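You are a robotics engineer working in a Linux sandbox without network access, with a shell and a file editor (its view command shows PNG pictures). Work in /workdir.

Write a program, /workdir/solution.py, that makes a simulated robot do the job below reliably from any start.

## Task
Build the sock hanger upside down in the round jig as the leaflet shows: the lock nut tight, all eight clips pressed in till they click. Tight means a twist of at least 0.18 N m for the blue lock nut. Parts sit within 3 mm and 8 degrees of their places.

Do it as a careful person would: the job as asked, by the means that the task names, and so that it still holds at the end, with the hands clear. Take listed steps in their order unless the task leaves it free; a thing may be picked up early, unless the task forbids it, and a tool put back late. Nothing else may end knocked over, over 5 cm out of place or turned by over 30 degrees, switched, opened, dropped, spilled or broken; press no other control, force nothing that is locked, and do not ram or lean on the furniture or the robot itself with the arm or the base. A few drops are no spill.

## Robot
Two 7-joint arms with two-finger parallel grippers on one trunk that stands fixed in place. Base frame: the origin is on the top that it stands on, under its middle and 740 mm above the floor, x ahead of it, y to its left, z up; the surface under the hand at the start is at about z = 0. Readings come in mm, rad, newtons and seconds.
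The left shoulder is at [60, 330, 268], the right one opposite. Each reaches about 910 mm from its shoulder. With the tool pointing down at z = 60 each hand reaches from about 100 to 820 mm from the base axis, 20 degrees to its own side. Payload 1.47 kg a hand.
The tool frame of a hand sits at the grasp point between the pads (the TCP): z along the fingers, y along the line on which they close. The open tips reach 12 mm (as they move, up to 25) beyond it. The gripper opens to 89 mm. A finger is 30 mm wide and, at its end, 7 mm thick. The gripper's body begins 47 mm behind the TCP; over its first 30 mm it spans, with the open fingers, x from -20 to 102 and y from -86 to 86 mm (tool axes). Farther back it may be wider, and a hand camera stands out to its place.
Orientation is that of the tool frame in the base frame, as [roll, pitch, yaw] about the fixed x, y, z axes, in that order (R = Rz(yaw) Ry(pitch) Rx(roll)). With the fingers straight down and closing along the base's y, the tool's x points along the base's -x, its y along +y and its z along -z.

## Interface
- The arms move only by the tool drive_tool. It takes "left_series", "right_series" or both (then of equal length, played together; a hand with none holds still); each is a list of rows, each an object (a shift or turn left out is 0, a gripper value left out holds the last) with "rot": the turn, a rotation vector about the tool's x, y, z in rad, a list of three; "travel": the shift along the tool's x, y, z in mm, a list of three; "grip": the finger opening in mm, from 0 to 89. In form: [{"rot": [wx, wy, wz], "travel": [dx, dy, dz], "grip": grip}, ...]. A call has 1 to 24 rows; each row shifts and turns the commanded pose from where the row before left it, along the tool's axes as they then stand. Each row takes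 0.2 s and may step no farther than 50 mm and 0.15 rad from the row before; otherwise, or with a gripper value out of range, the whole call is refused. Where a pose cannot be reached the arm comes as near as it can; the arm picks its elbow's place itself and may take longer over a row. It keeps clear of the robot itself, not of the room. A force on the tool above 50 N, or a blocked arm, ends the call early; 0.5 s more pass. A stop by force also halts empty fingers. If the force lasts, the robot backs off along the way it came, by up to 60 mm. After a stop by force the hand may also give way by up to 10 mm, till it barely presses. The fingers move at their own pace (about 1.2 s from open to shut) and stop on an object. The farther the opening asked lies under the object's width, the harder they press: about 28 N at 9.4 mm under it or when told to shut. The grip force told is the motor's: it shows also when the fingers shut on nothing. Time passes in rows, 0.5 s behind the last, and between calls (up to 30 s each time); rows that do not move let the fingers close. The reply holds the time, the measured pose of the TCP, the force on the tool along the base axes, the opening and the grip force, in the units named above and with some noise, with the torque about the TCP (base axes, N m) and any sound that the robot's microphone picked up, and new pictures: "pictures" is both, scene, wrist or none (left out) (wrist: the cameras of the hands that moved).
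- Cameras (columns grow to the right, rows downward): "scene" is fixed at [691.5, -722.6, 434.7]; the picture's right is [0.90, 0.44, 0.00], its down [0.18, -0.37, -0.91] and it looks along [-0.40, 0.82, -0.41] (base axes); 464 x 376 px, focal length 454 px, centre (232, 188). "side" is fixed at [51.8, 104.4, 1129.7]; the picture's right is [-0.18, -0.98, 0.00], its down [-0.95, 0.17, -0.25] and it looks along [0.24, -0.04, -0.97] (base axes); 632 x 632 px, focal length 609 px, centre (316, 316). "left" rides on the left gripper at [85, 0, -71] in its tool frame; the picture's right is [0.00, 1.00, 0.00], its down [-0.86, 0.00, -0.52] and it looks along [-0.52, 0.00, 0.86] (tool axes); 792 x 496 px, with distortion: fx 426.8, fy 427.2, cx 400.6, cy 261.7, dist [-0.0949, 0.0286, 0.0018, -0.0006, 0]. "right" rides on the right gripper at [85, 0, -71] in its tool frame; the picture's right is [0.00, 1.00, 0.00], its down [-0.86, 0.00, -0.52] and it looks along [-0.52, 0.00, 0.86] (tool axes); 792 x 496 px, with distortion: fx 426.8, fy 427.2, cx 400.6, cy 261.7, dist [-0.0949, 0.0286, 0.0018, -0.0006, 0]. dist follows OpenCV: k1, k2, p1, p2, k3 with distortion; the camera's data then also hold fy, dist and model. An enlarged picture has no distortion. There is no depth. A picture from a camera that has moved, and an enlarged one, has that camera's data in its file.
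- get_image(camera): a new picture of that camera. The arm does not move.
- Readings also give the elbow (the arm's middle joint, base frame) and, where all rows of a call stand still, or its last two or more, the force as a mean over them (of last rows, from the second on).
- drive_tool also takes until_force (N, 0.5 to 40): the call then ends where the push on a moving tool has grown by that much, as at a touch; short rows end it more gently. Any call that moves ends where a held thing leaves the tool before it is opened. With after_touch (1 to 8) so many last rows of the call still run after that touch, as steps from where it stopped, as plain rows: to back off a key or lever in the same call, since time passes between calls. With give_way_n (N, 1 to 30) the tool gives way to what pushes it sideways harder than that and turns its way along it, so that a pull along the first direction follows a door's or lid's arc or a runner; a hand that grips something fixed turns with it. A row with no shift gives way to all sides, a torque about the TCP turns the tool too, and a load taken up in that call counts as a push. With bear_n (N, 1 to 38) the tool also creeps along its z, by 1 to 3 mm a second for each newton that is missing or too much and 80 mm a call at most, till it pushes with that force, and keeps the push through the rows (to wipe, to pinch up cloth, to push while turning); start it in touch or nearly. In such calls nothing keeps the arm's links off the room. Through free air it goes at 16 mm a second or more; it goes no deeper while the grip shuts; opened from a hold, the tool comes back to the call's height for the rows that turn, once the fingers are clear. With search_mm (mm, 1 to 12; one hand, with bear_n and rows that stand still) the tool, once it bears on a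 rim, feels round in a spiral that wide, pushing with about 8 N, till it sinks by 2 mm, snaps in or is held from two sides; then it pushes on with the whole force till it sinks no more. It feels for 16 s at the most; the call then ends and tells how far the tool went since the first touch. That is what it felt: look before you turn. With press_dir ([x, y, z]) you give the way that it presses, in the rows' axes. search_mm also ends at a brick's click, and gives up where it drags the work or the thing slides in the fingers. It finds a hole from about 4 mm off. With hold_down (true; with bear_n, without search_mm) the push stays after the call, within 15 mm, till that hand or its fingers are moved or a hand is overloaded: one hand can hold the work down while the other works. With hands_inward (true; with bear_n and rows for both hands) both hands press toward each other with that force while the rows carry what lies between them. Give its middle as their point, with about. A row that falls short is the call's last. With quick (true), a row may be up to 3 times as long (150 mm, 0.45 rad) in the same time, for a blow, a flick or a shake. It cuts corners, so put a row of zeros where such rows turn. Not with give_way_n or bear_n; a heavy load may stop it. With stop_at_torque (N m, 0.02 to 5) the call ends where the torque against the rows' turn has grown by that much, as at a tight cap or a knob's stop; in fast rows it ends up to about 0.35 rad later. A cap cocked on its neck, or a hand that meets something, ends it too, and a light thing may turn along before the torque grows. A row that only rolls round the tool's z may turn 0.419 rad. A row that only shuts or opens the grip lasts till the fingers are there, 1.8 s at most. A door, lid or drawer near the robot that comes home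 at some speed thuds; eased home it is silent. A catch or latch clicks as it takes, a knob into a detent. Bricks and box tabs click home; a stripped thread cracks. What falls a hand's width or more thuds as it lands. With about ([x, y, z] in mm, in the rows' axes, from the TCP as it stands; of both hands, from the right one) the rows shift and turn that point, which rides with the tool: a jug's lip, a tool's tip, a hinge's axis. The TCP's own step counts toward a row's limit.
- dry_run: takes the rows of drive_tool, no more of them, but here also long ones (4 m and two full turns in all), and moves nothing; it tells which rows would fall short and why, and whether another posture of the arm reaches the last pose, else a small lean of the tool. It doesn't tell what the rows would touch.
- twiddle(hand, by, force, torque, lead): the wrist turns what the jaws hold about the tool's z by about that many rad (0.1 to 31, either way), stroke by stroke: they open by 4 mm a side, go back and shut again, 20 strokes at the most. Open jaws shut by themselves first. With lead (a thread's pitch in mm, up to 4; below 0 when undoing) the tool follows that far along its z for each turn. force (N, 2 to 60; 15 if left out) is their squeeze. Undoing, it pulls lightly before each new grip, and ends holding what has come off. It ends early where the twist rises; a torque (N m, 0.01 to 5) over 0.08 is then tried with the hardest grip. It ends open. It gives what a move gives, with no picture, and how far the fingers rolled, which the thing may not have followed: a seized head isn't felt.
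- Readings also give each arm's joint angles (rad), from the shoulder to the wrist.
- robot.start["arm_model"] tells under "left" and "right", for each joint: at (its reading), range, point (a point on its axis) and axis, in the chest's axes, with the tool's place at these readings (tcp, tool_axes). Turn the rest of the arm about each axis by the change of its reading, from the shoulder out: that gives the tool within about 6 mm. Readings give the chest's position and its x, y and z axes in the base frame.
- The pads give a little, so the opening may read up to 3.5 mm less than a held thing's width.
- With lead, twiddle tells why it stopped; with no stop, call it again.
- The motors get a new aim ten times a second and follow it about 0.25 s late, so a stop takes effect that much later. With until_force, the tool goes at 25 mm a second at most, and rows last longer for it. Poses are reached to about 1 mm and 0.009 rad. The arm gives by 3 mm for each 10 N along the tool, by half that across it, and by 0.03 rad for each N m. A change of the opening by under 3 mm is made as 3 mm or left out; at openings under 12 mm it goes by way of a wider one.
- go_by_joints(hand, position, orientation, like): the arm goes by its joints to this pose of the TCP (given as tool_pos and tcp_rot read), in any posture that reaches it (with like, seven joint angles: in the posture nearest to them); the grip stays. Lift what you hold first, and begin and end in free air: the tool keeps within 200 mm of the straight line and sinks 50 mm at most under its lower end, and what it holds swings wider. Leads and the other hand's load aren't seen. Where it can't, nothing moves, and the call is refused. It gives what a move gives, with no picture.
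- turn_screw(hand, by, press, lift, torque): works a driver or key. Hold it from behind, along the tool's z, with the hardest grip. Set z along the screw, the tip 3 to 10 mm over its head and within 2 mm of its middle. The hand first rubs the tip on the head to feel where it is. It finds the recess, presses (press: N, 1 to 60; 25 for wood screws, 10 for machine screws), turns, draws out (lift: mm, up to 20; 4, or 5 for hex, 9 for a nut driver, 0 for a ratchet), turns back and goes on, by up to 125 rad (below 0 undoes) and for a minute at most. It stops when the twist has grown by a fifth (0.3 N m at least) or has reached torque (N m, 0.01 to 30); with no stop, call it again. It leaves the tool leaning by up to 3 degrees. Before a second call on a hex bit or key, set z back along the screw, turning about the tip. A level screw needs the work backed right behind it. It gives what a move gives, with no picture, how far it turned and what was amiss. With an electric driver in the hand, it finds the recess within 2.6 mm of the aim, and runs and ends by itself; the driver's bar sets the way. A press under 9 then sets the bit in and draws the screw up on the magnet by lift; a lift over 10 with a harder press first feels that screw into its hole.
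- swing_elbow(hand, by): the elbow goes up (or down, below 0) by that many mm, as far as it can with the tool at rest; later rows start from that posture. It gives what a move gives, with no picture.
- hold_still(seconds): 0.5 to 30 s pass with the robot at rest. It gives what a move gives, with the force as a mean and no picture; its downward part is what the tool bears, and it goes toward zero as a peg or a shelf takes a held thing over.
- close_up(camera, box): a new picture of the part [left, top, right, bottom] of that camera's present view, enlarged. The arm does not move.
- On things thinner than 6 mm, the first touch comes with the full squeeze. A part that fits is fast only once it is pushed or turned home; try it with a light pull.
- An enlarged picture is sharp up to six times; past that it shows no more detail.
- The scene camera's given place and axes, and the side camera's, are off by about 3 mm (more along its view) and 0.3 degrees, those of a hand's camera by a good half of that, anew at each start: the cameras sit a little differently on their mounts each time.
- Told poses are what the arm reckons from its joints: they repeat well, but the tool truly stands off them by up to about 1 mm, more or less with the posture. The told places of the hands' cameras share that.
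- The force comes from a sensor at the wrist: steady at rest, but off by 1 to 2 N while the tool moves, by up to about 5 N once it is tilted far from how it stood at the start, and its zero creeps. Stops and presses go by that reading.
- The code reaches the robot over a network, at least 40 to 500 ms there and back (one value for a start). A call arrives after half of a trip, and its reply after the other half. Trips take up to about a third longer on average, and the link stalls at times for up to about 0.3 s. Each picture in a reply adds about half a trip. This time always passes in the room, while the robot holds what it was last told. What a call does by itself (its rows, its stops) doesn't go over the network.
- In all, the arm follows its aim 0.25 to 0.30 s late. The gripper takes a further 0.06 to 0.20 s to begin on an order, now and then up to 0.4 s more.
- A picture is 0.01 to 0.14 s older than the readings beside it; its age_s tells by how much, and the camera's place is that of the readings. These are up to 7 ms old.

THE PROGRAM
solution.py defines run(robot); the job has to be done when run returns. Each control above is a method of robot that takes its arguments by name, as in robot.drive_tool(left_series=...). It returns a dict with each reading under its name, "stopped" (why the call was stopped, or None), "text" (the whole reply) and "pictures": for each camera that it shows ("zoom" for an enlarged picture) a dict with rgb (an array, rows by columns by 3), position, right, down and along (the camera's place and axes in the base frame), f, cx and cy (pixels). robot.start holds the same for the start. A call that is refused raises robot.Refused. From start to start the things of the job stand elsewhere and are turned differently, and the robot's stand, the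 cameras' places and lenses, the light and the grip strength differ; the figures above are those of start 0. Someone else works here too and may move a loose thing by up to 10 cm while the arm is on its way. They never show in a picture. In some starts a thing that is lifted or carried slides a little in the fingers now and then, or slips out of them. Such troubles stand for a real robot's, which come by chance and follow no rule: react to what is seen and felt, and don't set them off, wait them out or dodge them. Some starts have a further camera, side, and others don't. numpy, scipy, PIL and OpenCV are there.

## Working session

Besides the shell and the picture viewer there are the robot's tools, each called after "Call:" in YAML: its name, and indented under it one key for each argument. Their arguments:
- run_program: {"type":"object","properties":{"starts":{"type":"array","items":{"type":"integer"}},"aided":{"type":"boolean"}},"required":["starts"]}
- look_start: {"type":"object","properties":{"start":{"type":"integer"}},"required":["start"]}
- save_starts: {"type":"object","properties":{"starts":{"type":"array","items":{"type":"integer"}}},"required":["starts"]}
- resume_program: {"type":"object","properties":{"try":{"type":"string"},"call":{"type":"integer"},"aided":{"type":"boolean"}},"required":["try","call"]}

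Start 0 reads:
time_s: 0.0
left_tool_pos: [343.7, 187.3, 376.7]
left_tcp_rot: [-3.142, 0.0, -3.14]
left_ft_force: [0.0, 0.0, 0.0]
left_torque: [0.0, 0.0, 0.0]
left_gripper_width: 88.8
left_grasp_force: 0.0
left_joint angles: [0.906, -0.559, -0.302, 2.096, -0.159, 1.583, -2.496]
left_elbow: [3.0, 428.0, 543.1]
right_tool_pos: [436.9, -152.5, 268.8]
right_tcp_rot: [-3.14, 0.0, -3.142]
right_ft_force: [0.0, 0.0, 0.0]
right_torque: [0.0, 0.0, 0.0]
right_gripper_width: 88.8
right_grasp_force: 0.1
right_joint angles: [1.454, -0.342, -0.897, 2.128, -0.281, 1.244, -2.464]
right_elbow: [92.9, -402.0, 555.0]
chest position: [-0.0, -0.1, 268.1]
chest axes: [[1.0, 0.0004, 0.0], [-0.0004, 1.0, 0.0], [0.0, 0.0, 1.0]]
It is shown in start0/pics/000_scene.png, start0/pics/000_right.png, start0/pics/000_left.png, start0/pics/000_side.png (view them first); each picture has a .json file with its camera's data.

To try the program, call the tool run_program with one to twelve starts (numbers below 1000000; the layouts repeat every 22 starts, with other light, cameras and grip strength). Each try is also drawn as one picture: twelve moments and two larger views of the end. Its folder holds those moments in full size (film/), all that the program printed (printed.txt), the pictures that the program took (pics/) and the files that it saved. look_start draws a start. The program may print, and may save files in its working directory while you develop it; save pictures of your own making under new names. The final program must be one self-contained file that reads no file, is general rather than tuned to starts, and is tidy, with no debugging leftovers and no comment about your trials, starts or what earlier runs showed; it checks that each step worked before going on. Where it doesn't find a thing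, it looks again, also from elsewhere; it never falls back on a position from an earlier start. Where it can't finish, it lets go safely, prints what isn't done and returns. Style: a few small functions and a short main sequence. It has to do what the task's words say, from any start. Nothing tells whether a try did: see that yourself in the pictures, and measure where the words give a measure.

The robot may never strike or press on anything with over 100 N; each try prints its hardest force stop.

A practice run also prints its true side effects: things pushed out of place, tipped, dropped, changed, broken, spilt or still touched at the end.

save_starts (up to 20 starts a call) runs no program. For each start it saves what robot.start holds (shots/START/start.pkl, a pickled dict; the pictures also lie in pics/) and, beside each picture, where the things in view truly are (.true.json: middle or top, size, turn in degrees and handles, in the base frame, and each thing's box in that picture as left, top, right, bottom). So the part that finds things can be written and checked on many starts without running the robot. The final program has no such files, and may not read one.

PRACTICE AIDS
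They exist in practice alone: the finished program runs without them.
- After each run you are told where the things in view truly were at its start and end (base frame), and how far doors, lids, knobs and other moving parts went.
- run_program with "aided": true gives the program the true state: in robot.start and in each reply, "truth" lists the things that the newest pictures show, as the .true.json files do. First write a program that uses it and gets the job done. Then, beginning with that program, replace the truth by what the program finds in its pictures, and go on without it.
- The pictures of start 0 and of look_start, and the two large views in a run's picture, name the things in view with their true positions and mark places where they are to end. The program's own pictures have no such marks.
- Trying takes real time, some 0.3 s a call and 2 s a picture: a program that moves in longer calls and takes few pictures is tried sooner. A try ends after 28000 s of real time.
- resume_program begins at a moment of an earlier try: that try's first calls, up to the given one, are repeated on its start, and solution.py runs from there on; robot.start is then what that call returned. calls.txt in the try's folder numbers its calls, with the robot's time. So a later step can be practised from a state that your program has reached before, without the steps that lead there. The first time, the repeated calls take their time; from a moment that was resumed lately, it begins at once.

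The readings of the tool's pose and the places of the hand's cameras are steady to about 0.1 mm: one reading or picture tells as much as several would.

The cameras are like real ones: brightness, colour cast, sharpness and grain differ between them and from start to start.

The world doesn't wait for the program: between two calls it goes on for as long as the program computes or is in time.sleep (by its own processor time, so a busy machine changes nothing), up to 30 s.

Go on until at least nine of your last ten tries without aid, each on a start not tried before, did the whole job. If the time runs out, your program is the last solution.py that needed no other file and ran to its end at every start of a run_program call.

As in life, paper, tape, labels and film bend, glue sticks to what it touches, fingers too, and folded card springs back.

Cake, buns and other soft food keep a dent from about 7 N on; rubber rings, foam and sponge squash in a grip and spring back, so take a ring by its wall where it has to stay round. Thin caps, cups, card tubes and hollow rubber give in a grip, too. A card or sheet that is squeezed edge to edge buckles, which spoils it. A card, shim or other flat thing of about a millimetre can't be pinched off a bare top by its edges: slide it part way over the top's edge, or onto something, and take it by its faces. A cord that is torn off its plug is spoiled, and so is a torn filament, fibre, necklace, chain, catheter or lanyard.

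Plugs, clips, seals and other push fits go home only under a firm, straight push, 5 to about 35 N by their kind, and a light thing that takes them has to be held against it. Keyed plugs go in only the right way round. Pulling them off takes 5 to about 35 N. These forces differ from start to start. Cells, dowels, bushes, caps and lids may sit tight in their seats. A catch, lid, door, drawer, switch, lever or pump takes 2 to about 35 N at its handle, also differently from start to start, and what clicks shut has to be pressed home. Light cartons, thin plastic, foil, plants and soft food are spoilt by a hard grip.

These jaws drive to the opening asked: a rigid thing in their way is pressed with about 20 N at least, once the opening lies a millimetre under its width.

```bash
cd /workdir; ls -laR . | head -50; cat start0/pics/*.json; nproc; free -g
```

```text
.:
total 16
drwxr-xr-x  4 agent agent 4096 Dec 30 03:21 .
drwxr-xr-x 22 root  root  4096 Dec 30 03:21 ..
drwxr-xr-x  2 agent agent 4096 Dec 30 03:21 pics
drwxr-xr-x  3 agent agent 4096 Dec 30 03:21 start0

./pics:
total 8
drwxr-xr-x 2 agent agent 4096 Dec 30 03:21 .
drwxr-xr-x 4 agent agent 4096 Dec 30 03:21 ..

./start0:
total 12
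drwxr-xr-x 3 agent agent 4096 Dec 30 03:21 .
drwxr-xr-x 4 agent agent 4096 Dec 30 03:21 ..
drwxr-xr-x 2 agent agent 4096 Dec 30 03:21 pics

./start0/pics:
total 1812
drwxr-xr-x 2 agent agent   4096 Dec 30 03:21 .
drwxr-xr-x 3 agent agent   4096 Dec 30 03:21 ..
-rw-r--r-- 1 agent agent    270 Jan  1  1970 000_left.json
-rw-r--r-- 1 agent agent 447474 Jan  1  1970 000_left.png
-rw-r--r-- 1 agent agent    274 Jan  1  1970 000_right.json
-rw-r--r-- 1 agent agent 541640 Jan  1  1970 000_right.png
-rw-r--r-- 1 agent agent    192 Jan  1  1970 000_scene.json
-rw-r--r-- 1 agent agent 252489 Jan  1  1970 000_scene.png
-rw-r--r-- 1 agent agent    196 Jan  1  1970 000_side.json
-rw-r--r-- 1 agent agent 578839 Jan  1  1970 000_side.png
{"position": [258.2, 187.8, 447.7], "right": [-0.0018, 1.0, -0.0006], "down": [0.857, 0.0019, 0.5154], "along": [0.5154, 0.0005, -0.857], "f": 426.8, "cx": 400.6, "cy": 261.7, "fy": 427.2, "dist": [-0.0949, 0.0286, 0.0018, -0.0006, 0], "model": "radial", "age_s": 0.022}{"position": [351.8, -153.0, 339.0], "right": [-0.0009, 1.0, -0.0022], "down": [0.8568, 0.0019, 0.5156], "along": [0.5156, -0.0014, -0.8568], "f": 426.8, "cx": 400.6, "cy": 261.7, "fy": 427.2, "dist": [-0.0949, 0.0286, 0.0018, -0.0006, 0], "model": "radial", "age_s": 0.019}{"position": [691.5, -722.6, 434.7], "right": [0.897, 0.442, 0.0], "down": [0.1816, -0.3686, -0.9117], "along": [-0.403, 0.8178, -0.4109], "f": 453.5, "cx": 232.0, "cy": 188.0, "age_s": 0.044}{"position": [51.8, 104.4, 1129.7], "right": [-0.1786, -0.9839, 0.0], "down": [-0.9535, 0.1731, -0.2467], "along": [0.2427, -0.0441, -0.9691], "f": 608.6, "cx": 316.0, "cy": 316.0, "age_s": 0.044}2
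               total        used        free      shared  buff/cache   available
Mem:               3           0           3           0           0           3
Swap:              0           0           0
```

View /workdir/start0/pics/000_scene.png

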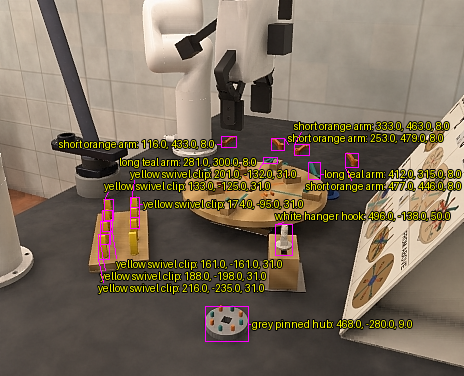

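View /workdir/start0/pics/000_right.png

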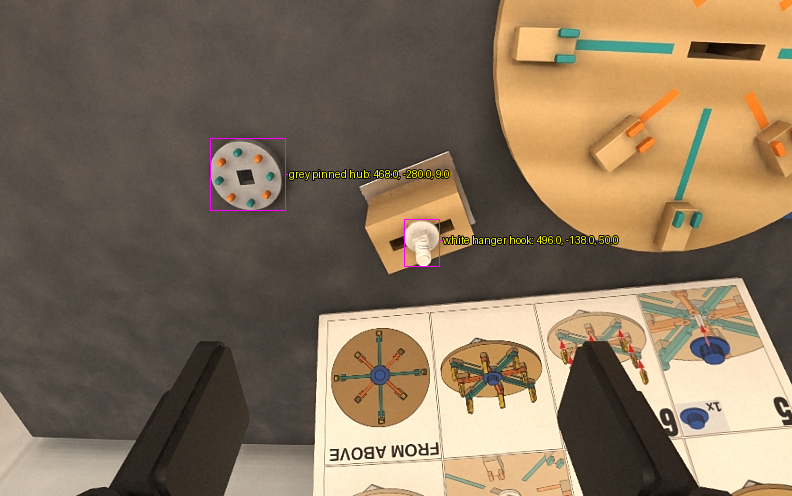

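View /workdir/start0/pics/000_left.png

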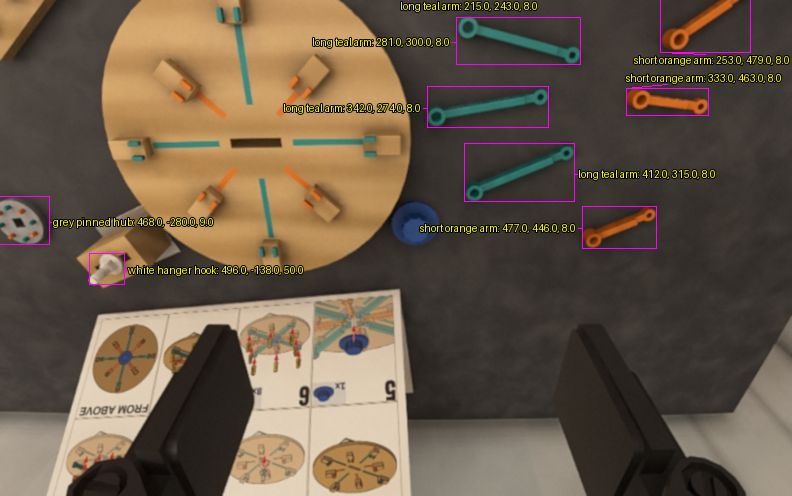

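View /workdir/start0/pics/000_side.png

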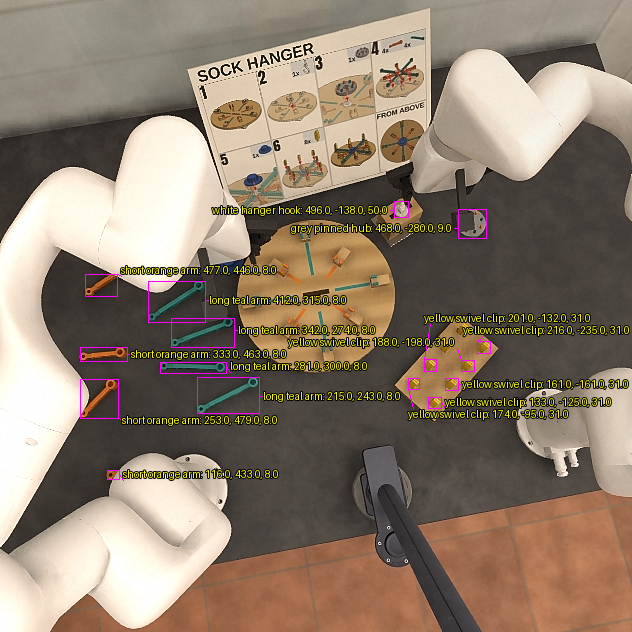

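Call:
save_starts:
  starts: [0,1,2,3,4,5,6,7,8,9,10,11,12,13,14,15,16,17,18,19]

```text
shots/0: start.pkl, pics/000_scene.true.json, pics/000_right.true.json, pics/000_left.true.json, pics/000_side.true.json
shots/1: start.pkl, pics/000_scene.true.json, pics/000_right.true.json, pics/000_left.true.json, pics/000_side.true.json
shots/2: start.pkl, pics/000_scene.true.json, pics/000_right.true.json, pics/000_left.true.json, pics/000_side.true.json
shots/3: start.pkl, pics/000_scene.true.json, pics/000_right.true.json, pics/000_left.true.json, pics/000_side.true.json
shots/4: start.pkl, pics/000_scene.true.json, pics/000_right.true.json, pics/000_left.true.json, pics/000_side.true.json
shots/5: start.pkl, pics/000_scene.true.json, pics/000_right.true.json, pics/000_left.true.json, pics/000_side.true.json
shots/6: start.pkl, pics/000_scene.true.json, pics/000_right.true.json, pics/000_left.true.json, pics/000_side.true.json
shots/7: start.pkl, pics/000_scene.true.json, pics/000_right.true.json, pics/000_left.true.json, pics/000_side.true.json
shots/8: start.pkl, pics/000_scene.true.json, pics/000_right.true.json, pics/000_left.true.json, pics/000_side.true.json
shots/9: start.pkl, pics/000_scene.true.json, pics/000_right.true.json, pics/000_left.true.json, pics/000_side.true.json
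shots/10: start.pkl, pics/000_scene.true.json, pics/000_right.true.json, pics/000_left.true.json, pics/000_side.true.json
shots/11: start.pkl, pics/000_scene.true.json, pics/000_right.true.json, pics/000_left.true.json, pics/000_side.true.json
shots/12: start.pkl, pics/000_scene.true.json, pics/000_right.true.json, pics/000_left.true.json, pics/000_side.true.json
shots/13: start.pkl, pics/000_scene.true.json, pics/000_right.true.json, pics/000_left.true.json, pics/000_side.true.json
shots/14: start.pkl, pics/000_scene.true.json, pics/000_right.true.json, pics/000_left.true.json, pics/000_side.true.json
shots/15: start.pkl, pics/000_scene.true.json, pics/000_right.true.json, pics/000_left.true.json, pics/000_side.true.json
shots/16: start.pkl, pics/000_scene.true.json, pics/000_right.true.json, pics/000_left.true.json, pics/000_side.true.json
shots/17: start.pkl, pics/000_scene.true.json, pics/000_right.true.json, pics/000_left.true.json, pics/000_side.true.json
shots/18: start.pkl, pics/000_scene.true.json, pics/000_right.true.json, pics/000_left.true.json, pics/000_side.true.json
shots/19: start.pkl, pics/000_scene.true.json, pics/000_right.true.json, pics/000_left.true.json, pics/000_side.true.json
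```

```bash
cd /workdir; ls -R shots/0 shots/1; cat shots/0/pics/*side*.true.json; python3 -c "import sys,cv2,scipy,numpy;print(sys.version,cv2.__version__,scipy.__version__,numpy.__version__)"; pip list 2>/dev/null
```

```text
shots/0:
pics
start.pkl

shots/0/pics:
000_left.json
000_left.png
000_left.true.json
000_right.json
000_right.png
000_right.true.json
000_scene.json
000_scene.png
000_scene.true.json
000_side.json
000_side.png
000_side.true.json

shots/1:
pics
start.pkl

shots/1/pics:
000_left.json
000_left.png
000_left.true.json
000_right.json
000_right.png
000_right.true.json
000_scene.json
000_scene.png
000_scene.true.json
000_side.json
000_side.png
000_side.true.json
{"time_s": 0.0, "things": [{"name": "white hanger hook", "centre": [496.0, -138.0, 50.0], "size": [44.0, 26.0, 91.0], "yaw": -67.0, "tilt": 0, "foot_top_z": [4.0, 96.0], "box": [394, 201, 408, 217]}, {"name": "grey pinned hub", "centre": [468.0, -280.0, 9.0], "size": [59.0, 59.0, 17.0], "yaw": -86.0, "tilt": 0, "foot_top_z": [0.0, 17.0], "box": [458, 209, 486, 238]}, {"name": "long teal arm", "centre": [215.0, 243.0, 8.0], "size": [123.0, 18.0, 15.0], "yaw": -73.0, "tilt": 0, "foot_top_z": [0.0, 15.0], "box": [197, 377, 259, 413]}, {"name": "short orange arm", "centre": [116.0, 433.0, 8.0], "size": [87.0, 18.0, 15.0], "yaw": -85.0, "tilt": 0, "foot_top_z": [0.0, 15.0], "box": [107, 470, 119, 479]}, {"name": "long teal arm", "centre": [281.0, 300.0, 8.0], "size": [123.0, 18.0, 15.0], "yaw": -102.0, "tilt": 0, "foot_top_z": [0.0, 15.0], "box": [160, 362, 226, 373]}, {"name": "short orange arm", "centre": [253.0, 479.0, 8.0], "size": [87.0, 18.0, 15.0], "yaw": -52.0, "tilt": 0, "foot_top_z": [0.0, 15.0], "box": [80, 379, 118, 418]}, {"name": "long teal arm", "centre": [342.0, 274.0, 8.0], "size": [123.0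, 18.0, 15.0], "yaw": -79.0, "tilt": 0, "foot_top_z": [0.0, 15.0], "box": [171, 318, 234, 347]}, {"name": "short orange arm", "centre": [333.0, 463.0, 8.0], "size": [87.0, 18.0, 15.0], "yaw": -95.0, "tilt": 0, "foot_top_z": [0.0, 15.0], "box": [80, 347, 127, 361]}, {"name": "long teal arm", "centre": [412.0, 315.0, 8.0], "size": [123.0, 18.0, 15.0], "yaw": -66.0, "tilt": 0, "foot_top_z": [0.0, 15.0], "box": [148, 281, 205, 322]}, {"name": "short orange arm", "centre": [477.0, 446.0, 8.0], "size": [87.0, 18.0, 15.0], "yaw": -64.0, "tilt": 0, "foot_top_z": [0.0, 15.0], "box": [85, 274, 117, 296]}, {"name": "yellow swivel clip", "centre": [133.0, -125.0, 31.0], "size": [15.0, 15.0, 50.0], "yaw": -53.0, "tilt": 0, "foot_top_z": [6.0, 56.0], "box": [428, 397, 441, 408]}, {"name": "yellow swivel clip", "centre": [161.0, -161.0, 31.0], "size": [15.0, 15.0, 50.0], "yaw": -53.0, "tilt": 0, "foot_top_z": [6.0, 56.0], "box": [445, 378, 458, 390]}, {"name": "yellow swivel clip", "centre": [188.0, -198.0, 31.0], "size": [15.0, 15.0, 50.0], "yaw": -53.0, "tilt": 0, "foot_top_z": [6.0, 56.0], "box": [461, 360, 474, 371]}, {"name": "yellow swivel clip", "centre": [216.0, -235.0, 31.0], "size": [15.0, 15.0, 50.0], "yaw": -53.0, "tilt": 0, "foot_top_z": [6.0, 56.0], "box": [477, 341, 490, 353]}, {"name": "yellow swivel clip", "centre": [174.0, -95.0, 31.0], "size": [15.0, 15.0, 50.0], "yaw": -53.0, "tilt": 0, "foot_top_z": [6.0, 56.0], "box": [408, 378, 419, 389]}, {"name": "yellow swivel clip", "centre": [201.0, -132.0, 31.0], "size": [15.0, 15.0, 50.0], "yaw": -53.0, "tilt": 0, "foot_top_z": [6.0, 56.0], "box": [424, 359, 436, 371]}]}3.13.15 (main, Aug  5 2026, 12:25:43) [GCC 15.3.0] 4.12.0 1.16.1 2.3.5
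```

```bash
cd /workdir; cat > /tmp/a.py <<'E'
import pickle,json,glob,cv2,numpy as np
s=pickle.load(open('shots/0/start.pkl','rb'))
for k,v in s.items():
    if k=='pictures':
        for c,p in v.items(): print(c,{a:(b if a!='rgb' else b.shape) for a,b in p.items()})
    else: print(k,repr(v))
names=set()
for i in range(20):
    s=pickle.load(open(f'shots/{i}/start.pkl','rb'))
    print(i,list(s['pictures']),s['left_tool_pos'],s['right_tool_pos'],s['left_tcp_rot'],s.get('chest position'))
    for f in glob.glob(f'shots/{i}/pics/*.true.json'):
        for t in json.load(open(f))['things']: names.add((t['name'],tuple(t['size']),tuple(t['foot_top_z'])))
for n in sorted(names): print(n)
ims=[]
for i in range(20):
    s=pickle.load(open(f'shots/{i}/start.pkl','rb'))
    ims.append(cv2.resize(s['pictures']['scene']['rgb'][:,:,::-1],(464,376)))
cv2.imwrite('/tmp/m1.png',np.vstack([np.hstack(ims[r*4:r*4+4]) for r in range(5)]))
ims=[]
for i in range(20):
    s=pickle.load(open(f'shots/{i}/start.pkl','rb'))
    if 'side' in s['pictures']: ims.append(cv2.resize(s['pictures']['side']['rgb'][:,:,::-1],(632,632)))
while len(ims)%3: ims.append(ims[0]*0)
for k in range(0,len(ims),9):
    sub=ims[k:k+9]
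    cv2.imwrite(f'/tmp/m2_{k}.png',np.vstack([np.hstack(sub[r*3:r*3+3]) for r in range(len(sub)//3)]))
E
python3 /tmp/a.py; ls /tmp/*.png; which gcc g++ cc; python3 -c "import torch" ; python3 -c "import sklearn";python3 -c "import matplotlib"; python3 -c "import mujoco"
```

```text
stopped None
text 'time_s: 0.0\nleft_tool_pos: [343.7, 187.3, 376.7]\nleft_tcp_rot: [-3.142, 0.0, -3.14]\nleft_ft_force: [0.0, 0.0, 0.0]\nleft_torque: [0.0, 0.0, 0.0]\nleft_gripper_width: 88.8\nleft_grasp_force: 0.0\nleft_joint angles: [0.906, -0.559, -0.302, 2.096, -0.159, 1.583, -2.496]\nleft_elbow: [3.0, 428.0, 543.1]\nright_tool_pos: [436.9, -152.5, 268.8]\nright_tcp_rot: [-3.14, 0.0, -3.142]\nright_ft_force: [0.0, 0.0, 0.0]\nright_torque: [0.0, 0.0, 0.0]\nright_gripper_width: 88.8\nright_grasp_force: 0.1\nright_joint angles: [1.454, -0.342, -0.897, 2.128, -0.281, 1.244, -2.464]\nright_elbow: [92.9, -402.0, 555.0]\nchest position: [-0.0, -0.1, 268.1]\nchest axes: [[1.0, 0.0004, 0.0], [-0.0004, 1.0, 0.0], [0.0, 0.0, 1.0]]'
time_s 0.0
left_tool_pos [343.7, 187.3, 376.7]
left_tcp_rot [-3.142, 0.0, -3.14]
left_ft_force [0.0, 0.0, 0.0]
left_torque [0.0, 0.0, 0.0]
left_gripper_width 88.8
left_grasp_force 0.0
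left_joint angles [0.906, -0.559, -0.302, 2.096, -0.159, 1.583, -2.496]
left_elbow [3.0, 428.0, 543.1]
right_tool_pos [436.9, -152.5, 268.8]
right_tcp_rot [-3.14, 0.0, -3.142]
right_ft_force [0.0, 0.0, 0.0]
right_torque [0.0, 0.0, 0.0]
right_gripper_width 88.8
right_grasp_force 0.1
right_joint angles [1.454, -0.342, -0.897, 2.128, -0.281, 1.244, -2.464]
right_elbow [92.9, -402.0, 555.0]
chest position [-0.0, -0.1, 268.1]
chest axes [[1.0, 0.0004, 0.0], [-0.0004, 1.0, 0.0], [0.0, 0.0, 1.0]]
scene {'position': array([ 691.5, -722.6,  434.7]), 'right': array([0.897, 0.442, 0.   ]), 'down': array([ 0.1816, -0.3686, -0.9117]), 'along': array([-0.403 ,  0.8178, -0.4109]), 'f': 453.5, 'cx': 232.0, 'cy': 188.0, 'age_s': 0.044, 'rgb': (376, 464, 3)}
right {'position': array([ 351.8, -153. ,  339. ]), 'right': array([-9.0e-04,  1.0e+00, -2.2e-03]), 'down': array([0.8568, 0.0019, 0.5156]), 'along': array([ 0.5156, -0.0014, -0.8568]), 'f': 426.8, 'cx': 400.6, 'cy': 261.7, 'fy': 427.2, 'dist': array([-0.0949,  0.0286,  0.0018, -0.0006,  0.    ]), 'model': 'radial', 'age_s': 0.019, 'rgb': (496, 792, 3)}
left {'position': array([258.2, 187.8, 447.7]), 'right': array([-1.8e-03,  1.0e+00, -6.0e-04]), 'down': array([0.857 , 0.0019, 0.5154]), 'along': array([ 5.154e-01,  5.000e-04, -8.570e-01]), 'f': 426.8, 'cx': 400.6, 'cy': 261.7, 'fy': 427.2, 'dist': array([-0.0949,  0.0286,  0.0018, -0.0006,  0.    ]), 'model': 'radial', 'age_s': 0.022, 'rgb': (496, 792, 3)}
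side {'position': array([  51.8,  104.4, 1129.7]), 'right': array([-0.1786, -0.9839,  0.    ]), 'down': array([-0.9535,  0.1731, -0.2467]), 'along': array([ 0.2427, -0.0441, -0.9691]), 'f': 608.6, 'cx': 316.0, 'cy': 316.0, 'age_s': 0.044, 'rgb': (632, 632, 3)}
arm_model {'left': {'at': [0.90513, -0.55781, -0.30264, 2.09614, -0.1583, 1.58336, -2.49652], 'range': [[-3.05433, 3.05433], [-2.02458, 2.05949], [-3.05433, 3.05433], [-0.05236, 3.15905], [-3.05433, 3.05433], [-1.65806, 3.10669], [-3.05433, 3.05433]], 'point': [[60.0, 330.0, 0.0], [60.0, 330.0, 0.0], [-35.8, 452.0, 248.6], [2.8, 428.2, 275.2], [283.3, 232.8, 355.6], [283.3, 232.8, 355.6], [343.9, 187.2, 258.6]], 'axis': [[0.0, 0.0, -1.0], [0.7865, 0.6176, 0.0], [0.3269, -0.4163, -0.8484], [0.5945, 0.7885, -0.1578], [-0.7995, 0.6005, -0.0116], [0.6006, 0.7996, -0.0002], [0.0009, -0.0004, 1.0]], 'slides': [False, False, False, False, False, False, False], 'tcp': [343.8, 187.3, 108.8], 'tool_axes': [[-1.0, -0.0009, 0.0009], [-0.0009, 1.0, 0.0004], [-0.0009, 0.0004, -1.0]]}, 'right': {'at': [1.45316, -0.34156, -0.8971, 2.12791, -0.28065, 1.24529, -2.4644], 'range': [[-3.05433, 3.05433], [-2.02458, 2.05949], [-3.05433, 3.05433], [-0.05236, 3.15905], [-3.05433, 3.05433], [-1.65806, 3.10669], [-3.05433, 3.05433]], 'point': [[60.0, -330.0, 0.0], [60.0, -330.0, 0.0], [48.5, -427.5, 276.1], [92.8, -401.7, 287.1], [377.7, -200.1, 247.8], [377.7, -200.1, 247.8], [436.9, -152.6, 150.7]], 'axis': [[0.0, 0.0, 1.0], [-0.9931, 0.1174, 0.0], [-0.0393, -0.3327, 0.9422], [-0.533, 0.8046, 0.2618], [0.7382, 0.5935, -0.3207], [-0.6267, 0.7792, -0.0006], [-0.0004, -0.0011, -1.0]], 'slides': [False, False, False, False, False, False, False], 'tcp': [436.9, -152.8, 0.9], 'tool_axes': [[-1.0, -0.0002, 0.0004], [-0.0002, 1.0, -0.0011], [-0.0004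, -0.0011, -1.0]]}}
0 ['scene', 'right', 'left', 'side'] [343.7, 187.3, 376.7] [436.9, -152.5, 268.8] [-3.142, 0.0, -3.14] [-0.0, -0.1, 268.1]
1 ['scene', 'right', 'left', 'side'] [431.9, 165.3, 295.1] [371.5, -123.8, 328.2] [-3.14, 0.0, 3.142] [0.0, 0.0, 267.8]
2 ['scene', 'right', 'left', 'side'] [383.3, 81.5, 337.3] [321.0, -224.4, 377.5] [-3.141, 0.0, -3.14] [-0.2, 0.0, 268.0]
3 ['scene', 'right', 'left', 'side'] [379.1, 97.5, 328.4] [414.5, -206.1, 309.8] [3.142, 0.0, 3.142] [-0.0, -0.0, 268.0]
4 ['scene', 'right', 'left', 'side'] [497.6, 5.1, 331.6] [357.6, -293.8, 359.0] [-3.142, 0.0, -3.138] [0.1, 0.1, 268.0]
5 ['scene', 'right', 'left', 'side'] [413.8, 206.9, 275.2] [350.3, -175.3, 334.6] [-3.141, -0.002, -3.142] [0.2, 0.2, 267.9]
6 ['scene', 'right', 'left', 'side'] [363.2, 146.5, 331.3] [412.5, -208.8, 324.2] [3.141, 0.0, -3.14] [0.0, 0.0, 267.9]
7 ['scene', 'right', 'left', 'side'] [381.0, 93.3, 339.6] [355.1, -296.2, 353.5] [3.141, 0.0, -3.138] [0.1, -0.1, 268.0]
8 ['scene', 'right', 'left', 'side'] [370.1, 127.9, 341.6] [363.4, -145.6, 307.9] [-3.141, 0.0, -3.141] [-0.1, 0.1, 268.0]
9 ['scene', 'right', 'left', 'side'] [353.7, 298.7, 353.8] [387.9, -57.9, 299.8] [3.142, 0.0, -3.141] [0.1, -0.0, 267.9]
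10 ['scene', 'right', 'left', 'side'] [433.6, 162.3, 280.6] [365.1, -143.2, 370.8] [-3.14, 0.002, -3.14] [-0.0, 0.1, 268.0]
11 ['scene', 'right', 'left', 'side'] [345.4, 186.2, 355.1] [355.7, -163.2, 321.0] [-3.14, 0.002, -3.138] [0.2, -0.1, 267.8]
12 ['scene', 'right', 'left', 'side'] [470.4, 374.8, 289.4] [386.8, -62.0, 293.5] [-3.141, 0.002, 3.142] [0.1, -0.1, 267.9]
13 ['scene', 'right', 'left', 'side'] [361.2, 151.0, 359.8] [370.0, -127.9, 372.6] [-3.14, 0.0, -3.14] [0.0, 0.1, 268.0]
14 ['scene', 'right', 'left', 'side'] [341.6, 312.4, 361.4] [462.3, -23.8, 364.5] [-3.142, 0.0, -3.142] [-0.0, 0.1, 268.0]
15 ['scene', 'right', 'left', 'side'] [462.7, -22.4, 309.0] [68.4, -730.5, 285.8] [3.14, 0.0, -3.14] [0.1, 0.0, 267.9]
16 ['scene', 'right', 'left', 'side'] [440.3, 143.3, 273.5] [411.0, -213.6, 309.9] [-3.142, 0.0, -3.14] [-0.0, 0.0, 267.8]
17 ['scene', 'right', 'left', 'side'] [359.4, 155.8, 340.8] [372.3, -122.2, 325.0] [-3.141, 0.0, -3.14] [0.0, -0.1, 268.1]
18 ['scene', 'right', 'left', 'side'] [367.6, 134.7, 334.4] [430.4, -252.1, 345.7] [-3.141, 0.0, -3.14] [0.1, 0.1, 268.0]
19 ['scene', 'right', 'left', 'side'] [419.0, 198.4, 273.2] [371.0, -125.5, 370.0] [-3.141, 0.004, 3.14] [-0.0, -0.0, 268.0]
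('grey pinned hub', (59.0, 59.0, 17.0), (0.0, 17.0))
('long teal arm', (123.0, 18.0, 15.0), (0.0, 15.0))
('short orange arm', (87.0, 18.0, 15.0), (0.0, 15.0))
('white hanger hook', (44.0, 26.0, 91.0), (4.0, 96.0))
('yellow swivel clip', (15.0, 15.0, 50.0), (6.0, 56.0))
/tmp/m1.png
/tmp/m2_0.png
/tmp/m2_18.png
/tmp/m2_9.pngwhich: no gcc in (/usr/local/sbin:/usr/local/bin:/usr/sbin:/usr/bin:/sbin:/bin)
which: no g++ in (/usr/local/sbin:/usr/local/bin:/usr/sbin:/usr/bin:/sbin:/bin)
which: no cc in (/usr/local/sbin:/usr/local/bin:/usr/sbin:/usr/bin:/sbin:/bin)
Traceback (most recent call last):
  File "<string>", line 1, in <module>
    import torch
ModuleNotFoundError: No module named 'torch'
Traceback (most recent call last):
  File "<string>", line 1, in <module>
    import sklearn
ModuleNotFoundError: No module named 'sklearn'
Traceback (most recent call last):
  File "<string>", line 1, in <module>
    import matplotlib
ModuleNotFoundError: No module named 'matplotlib'
```

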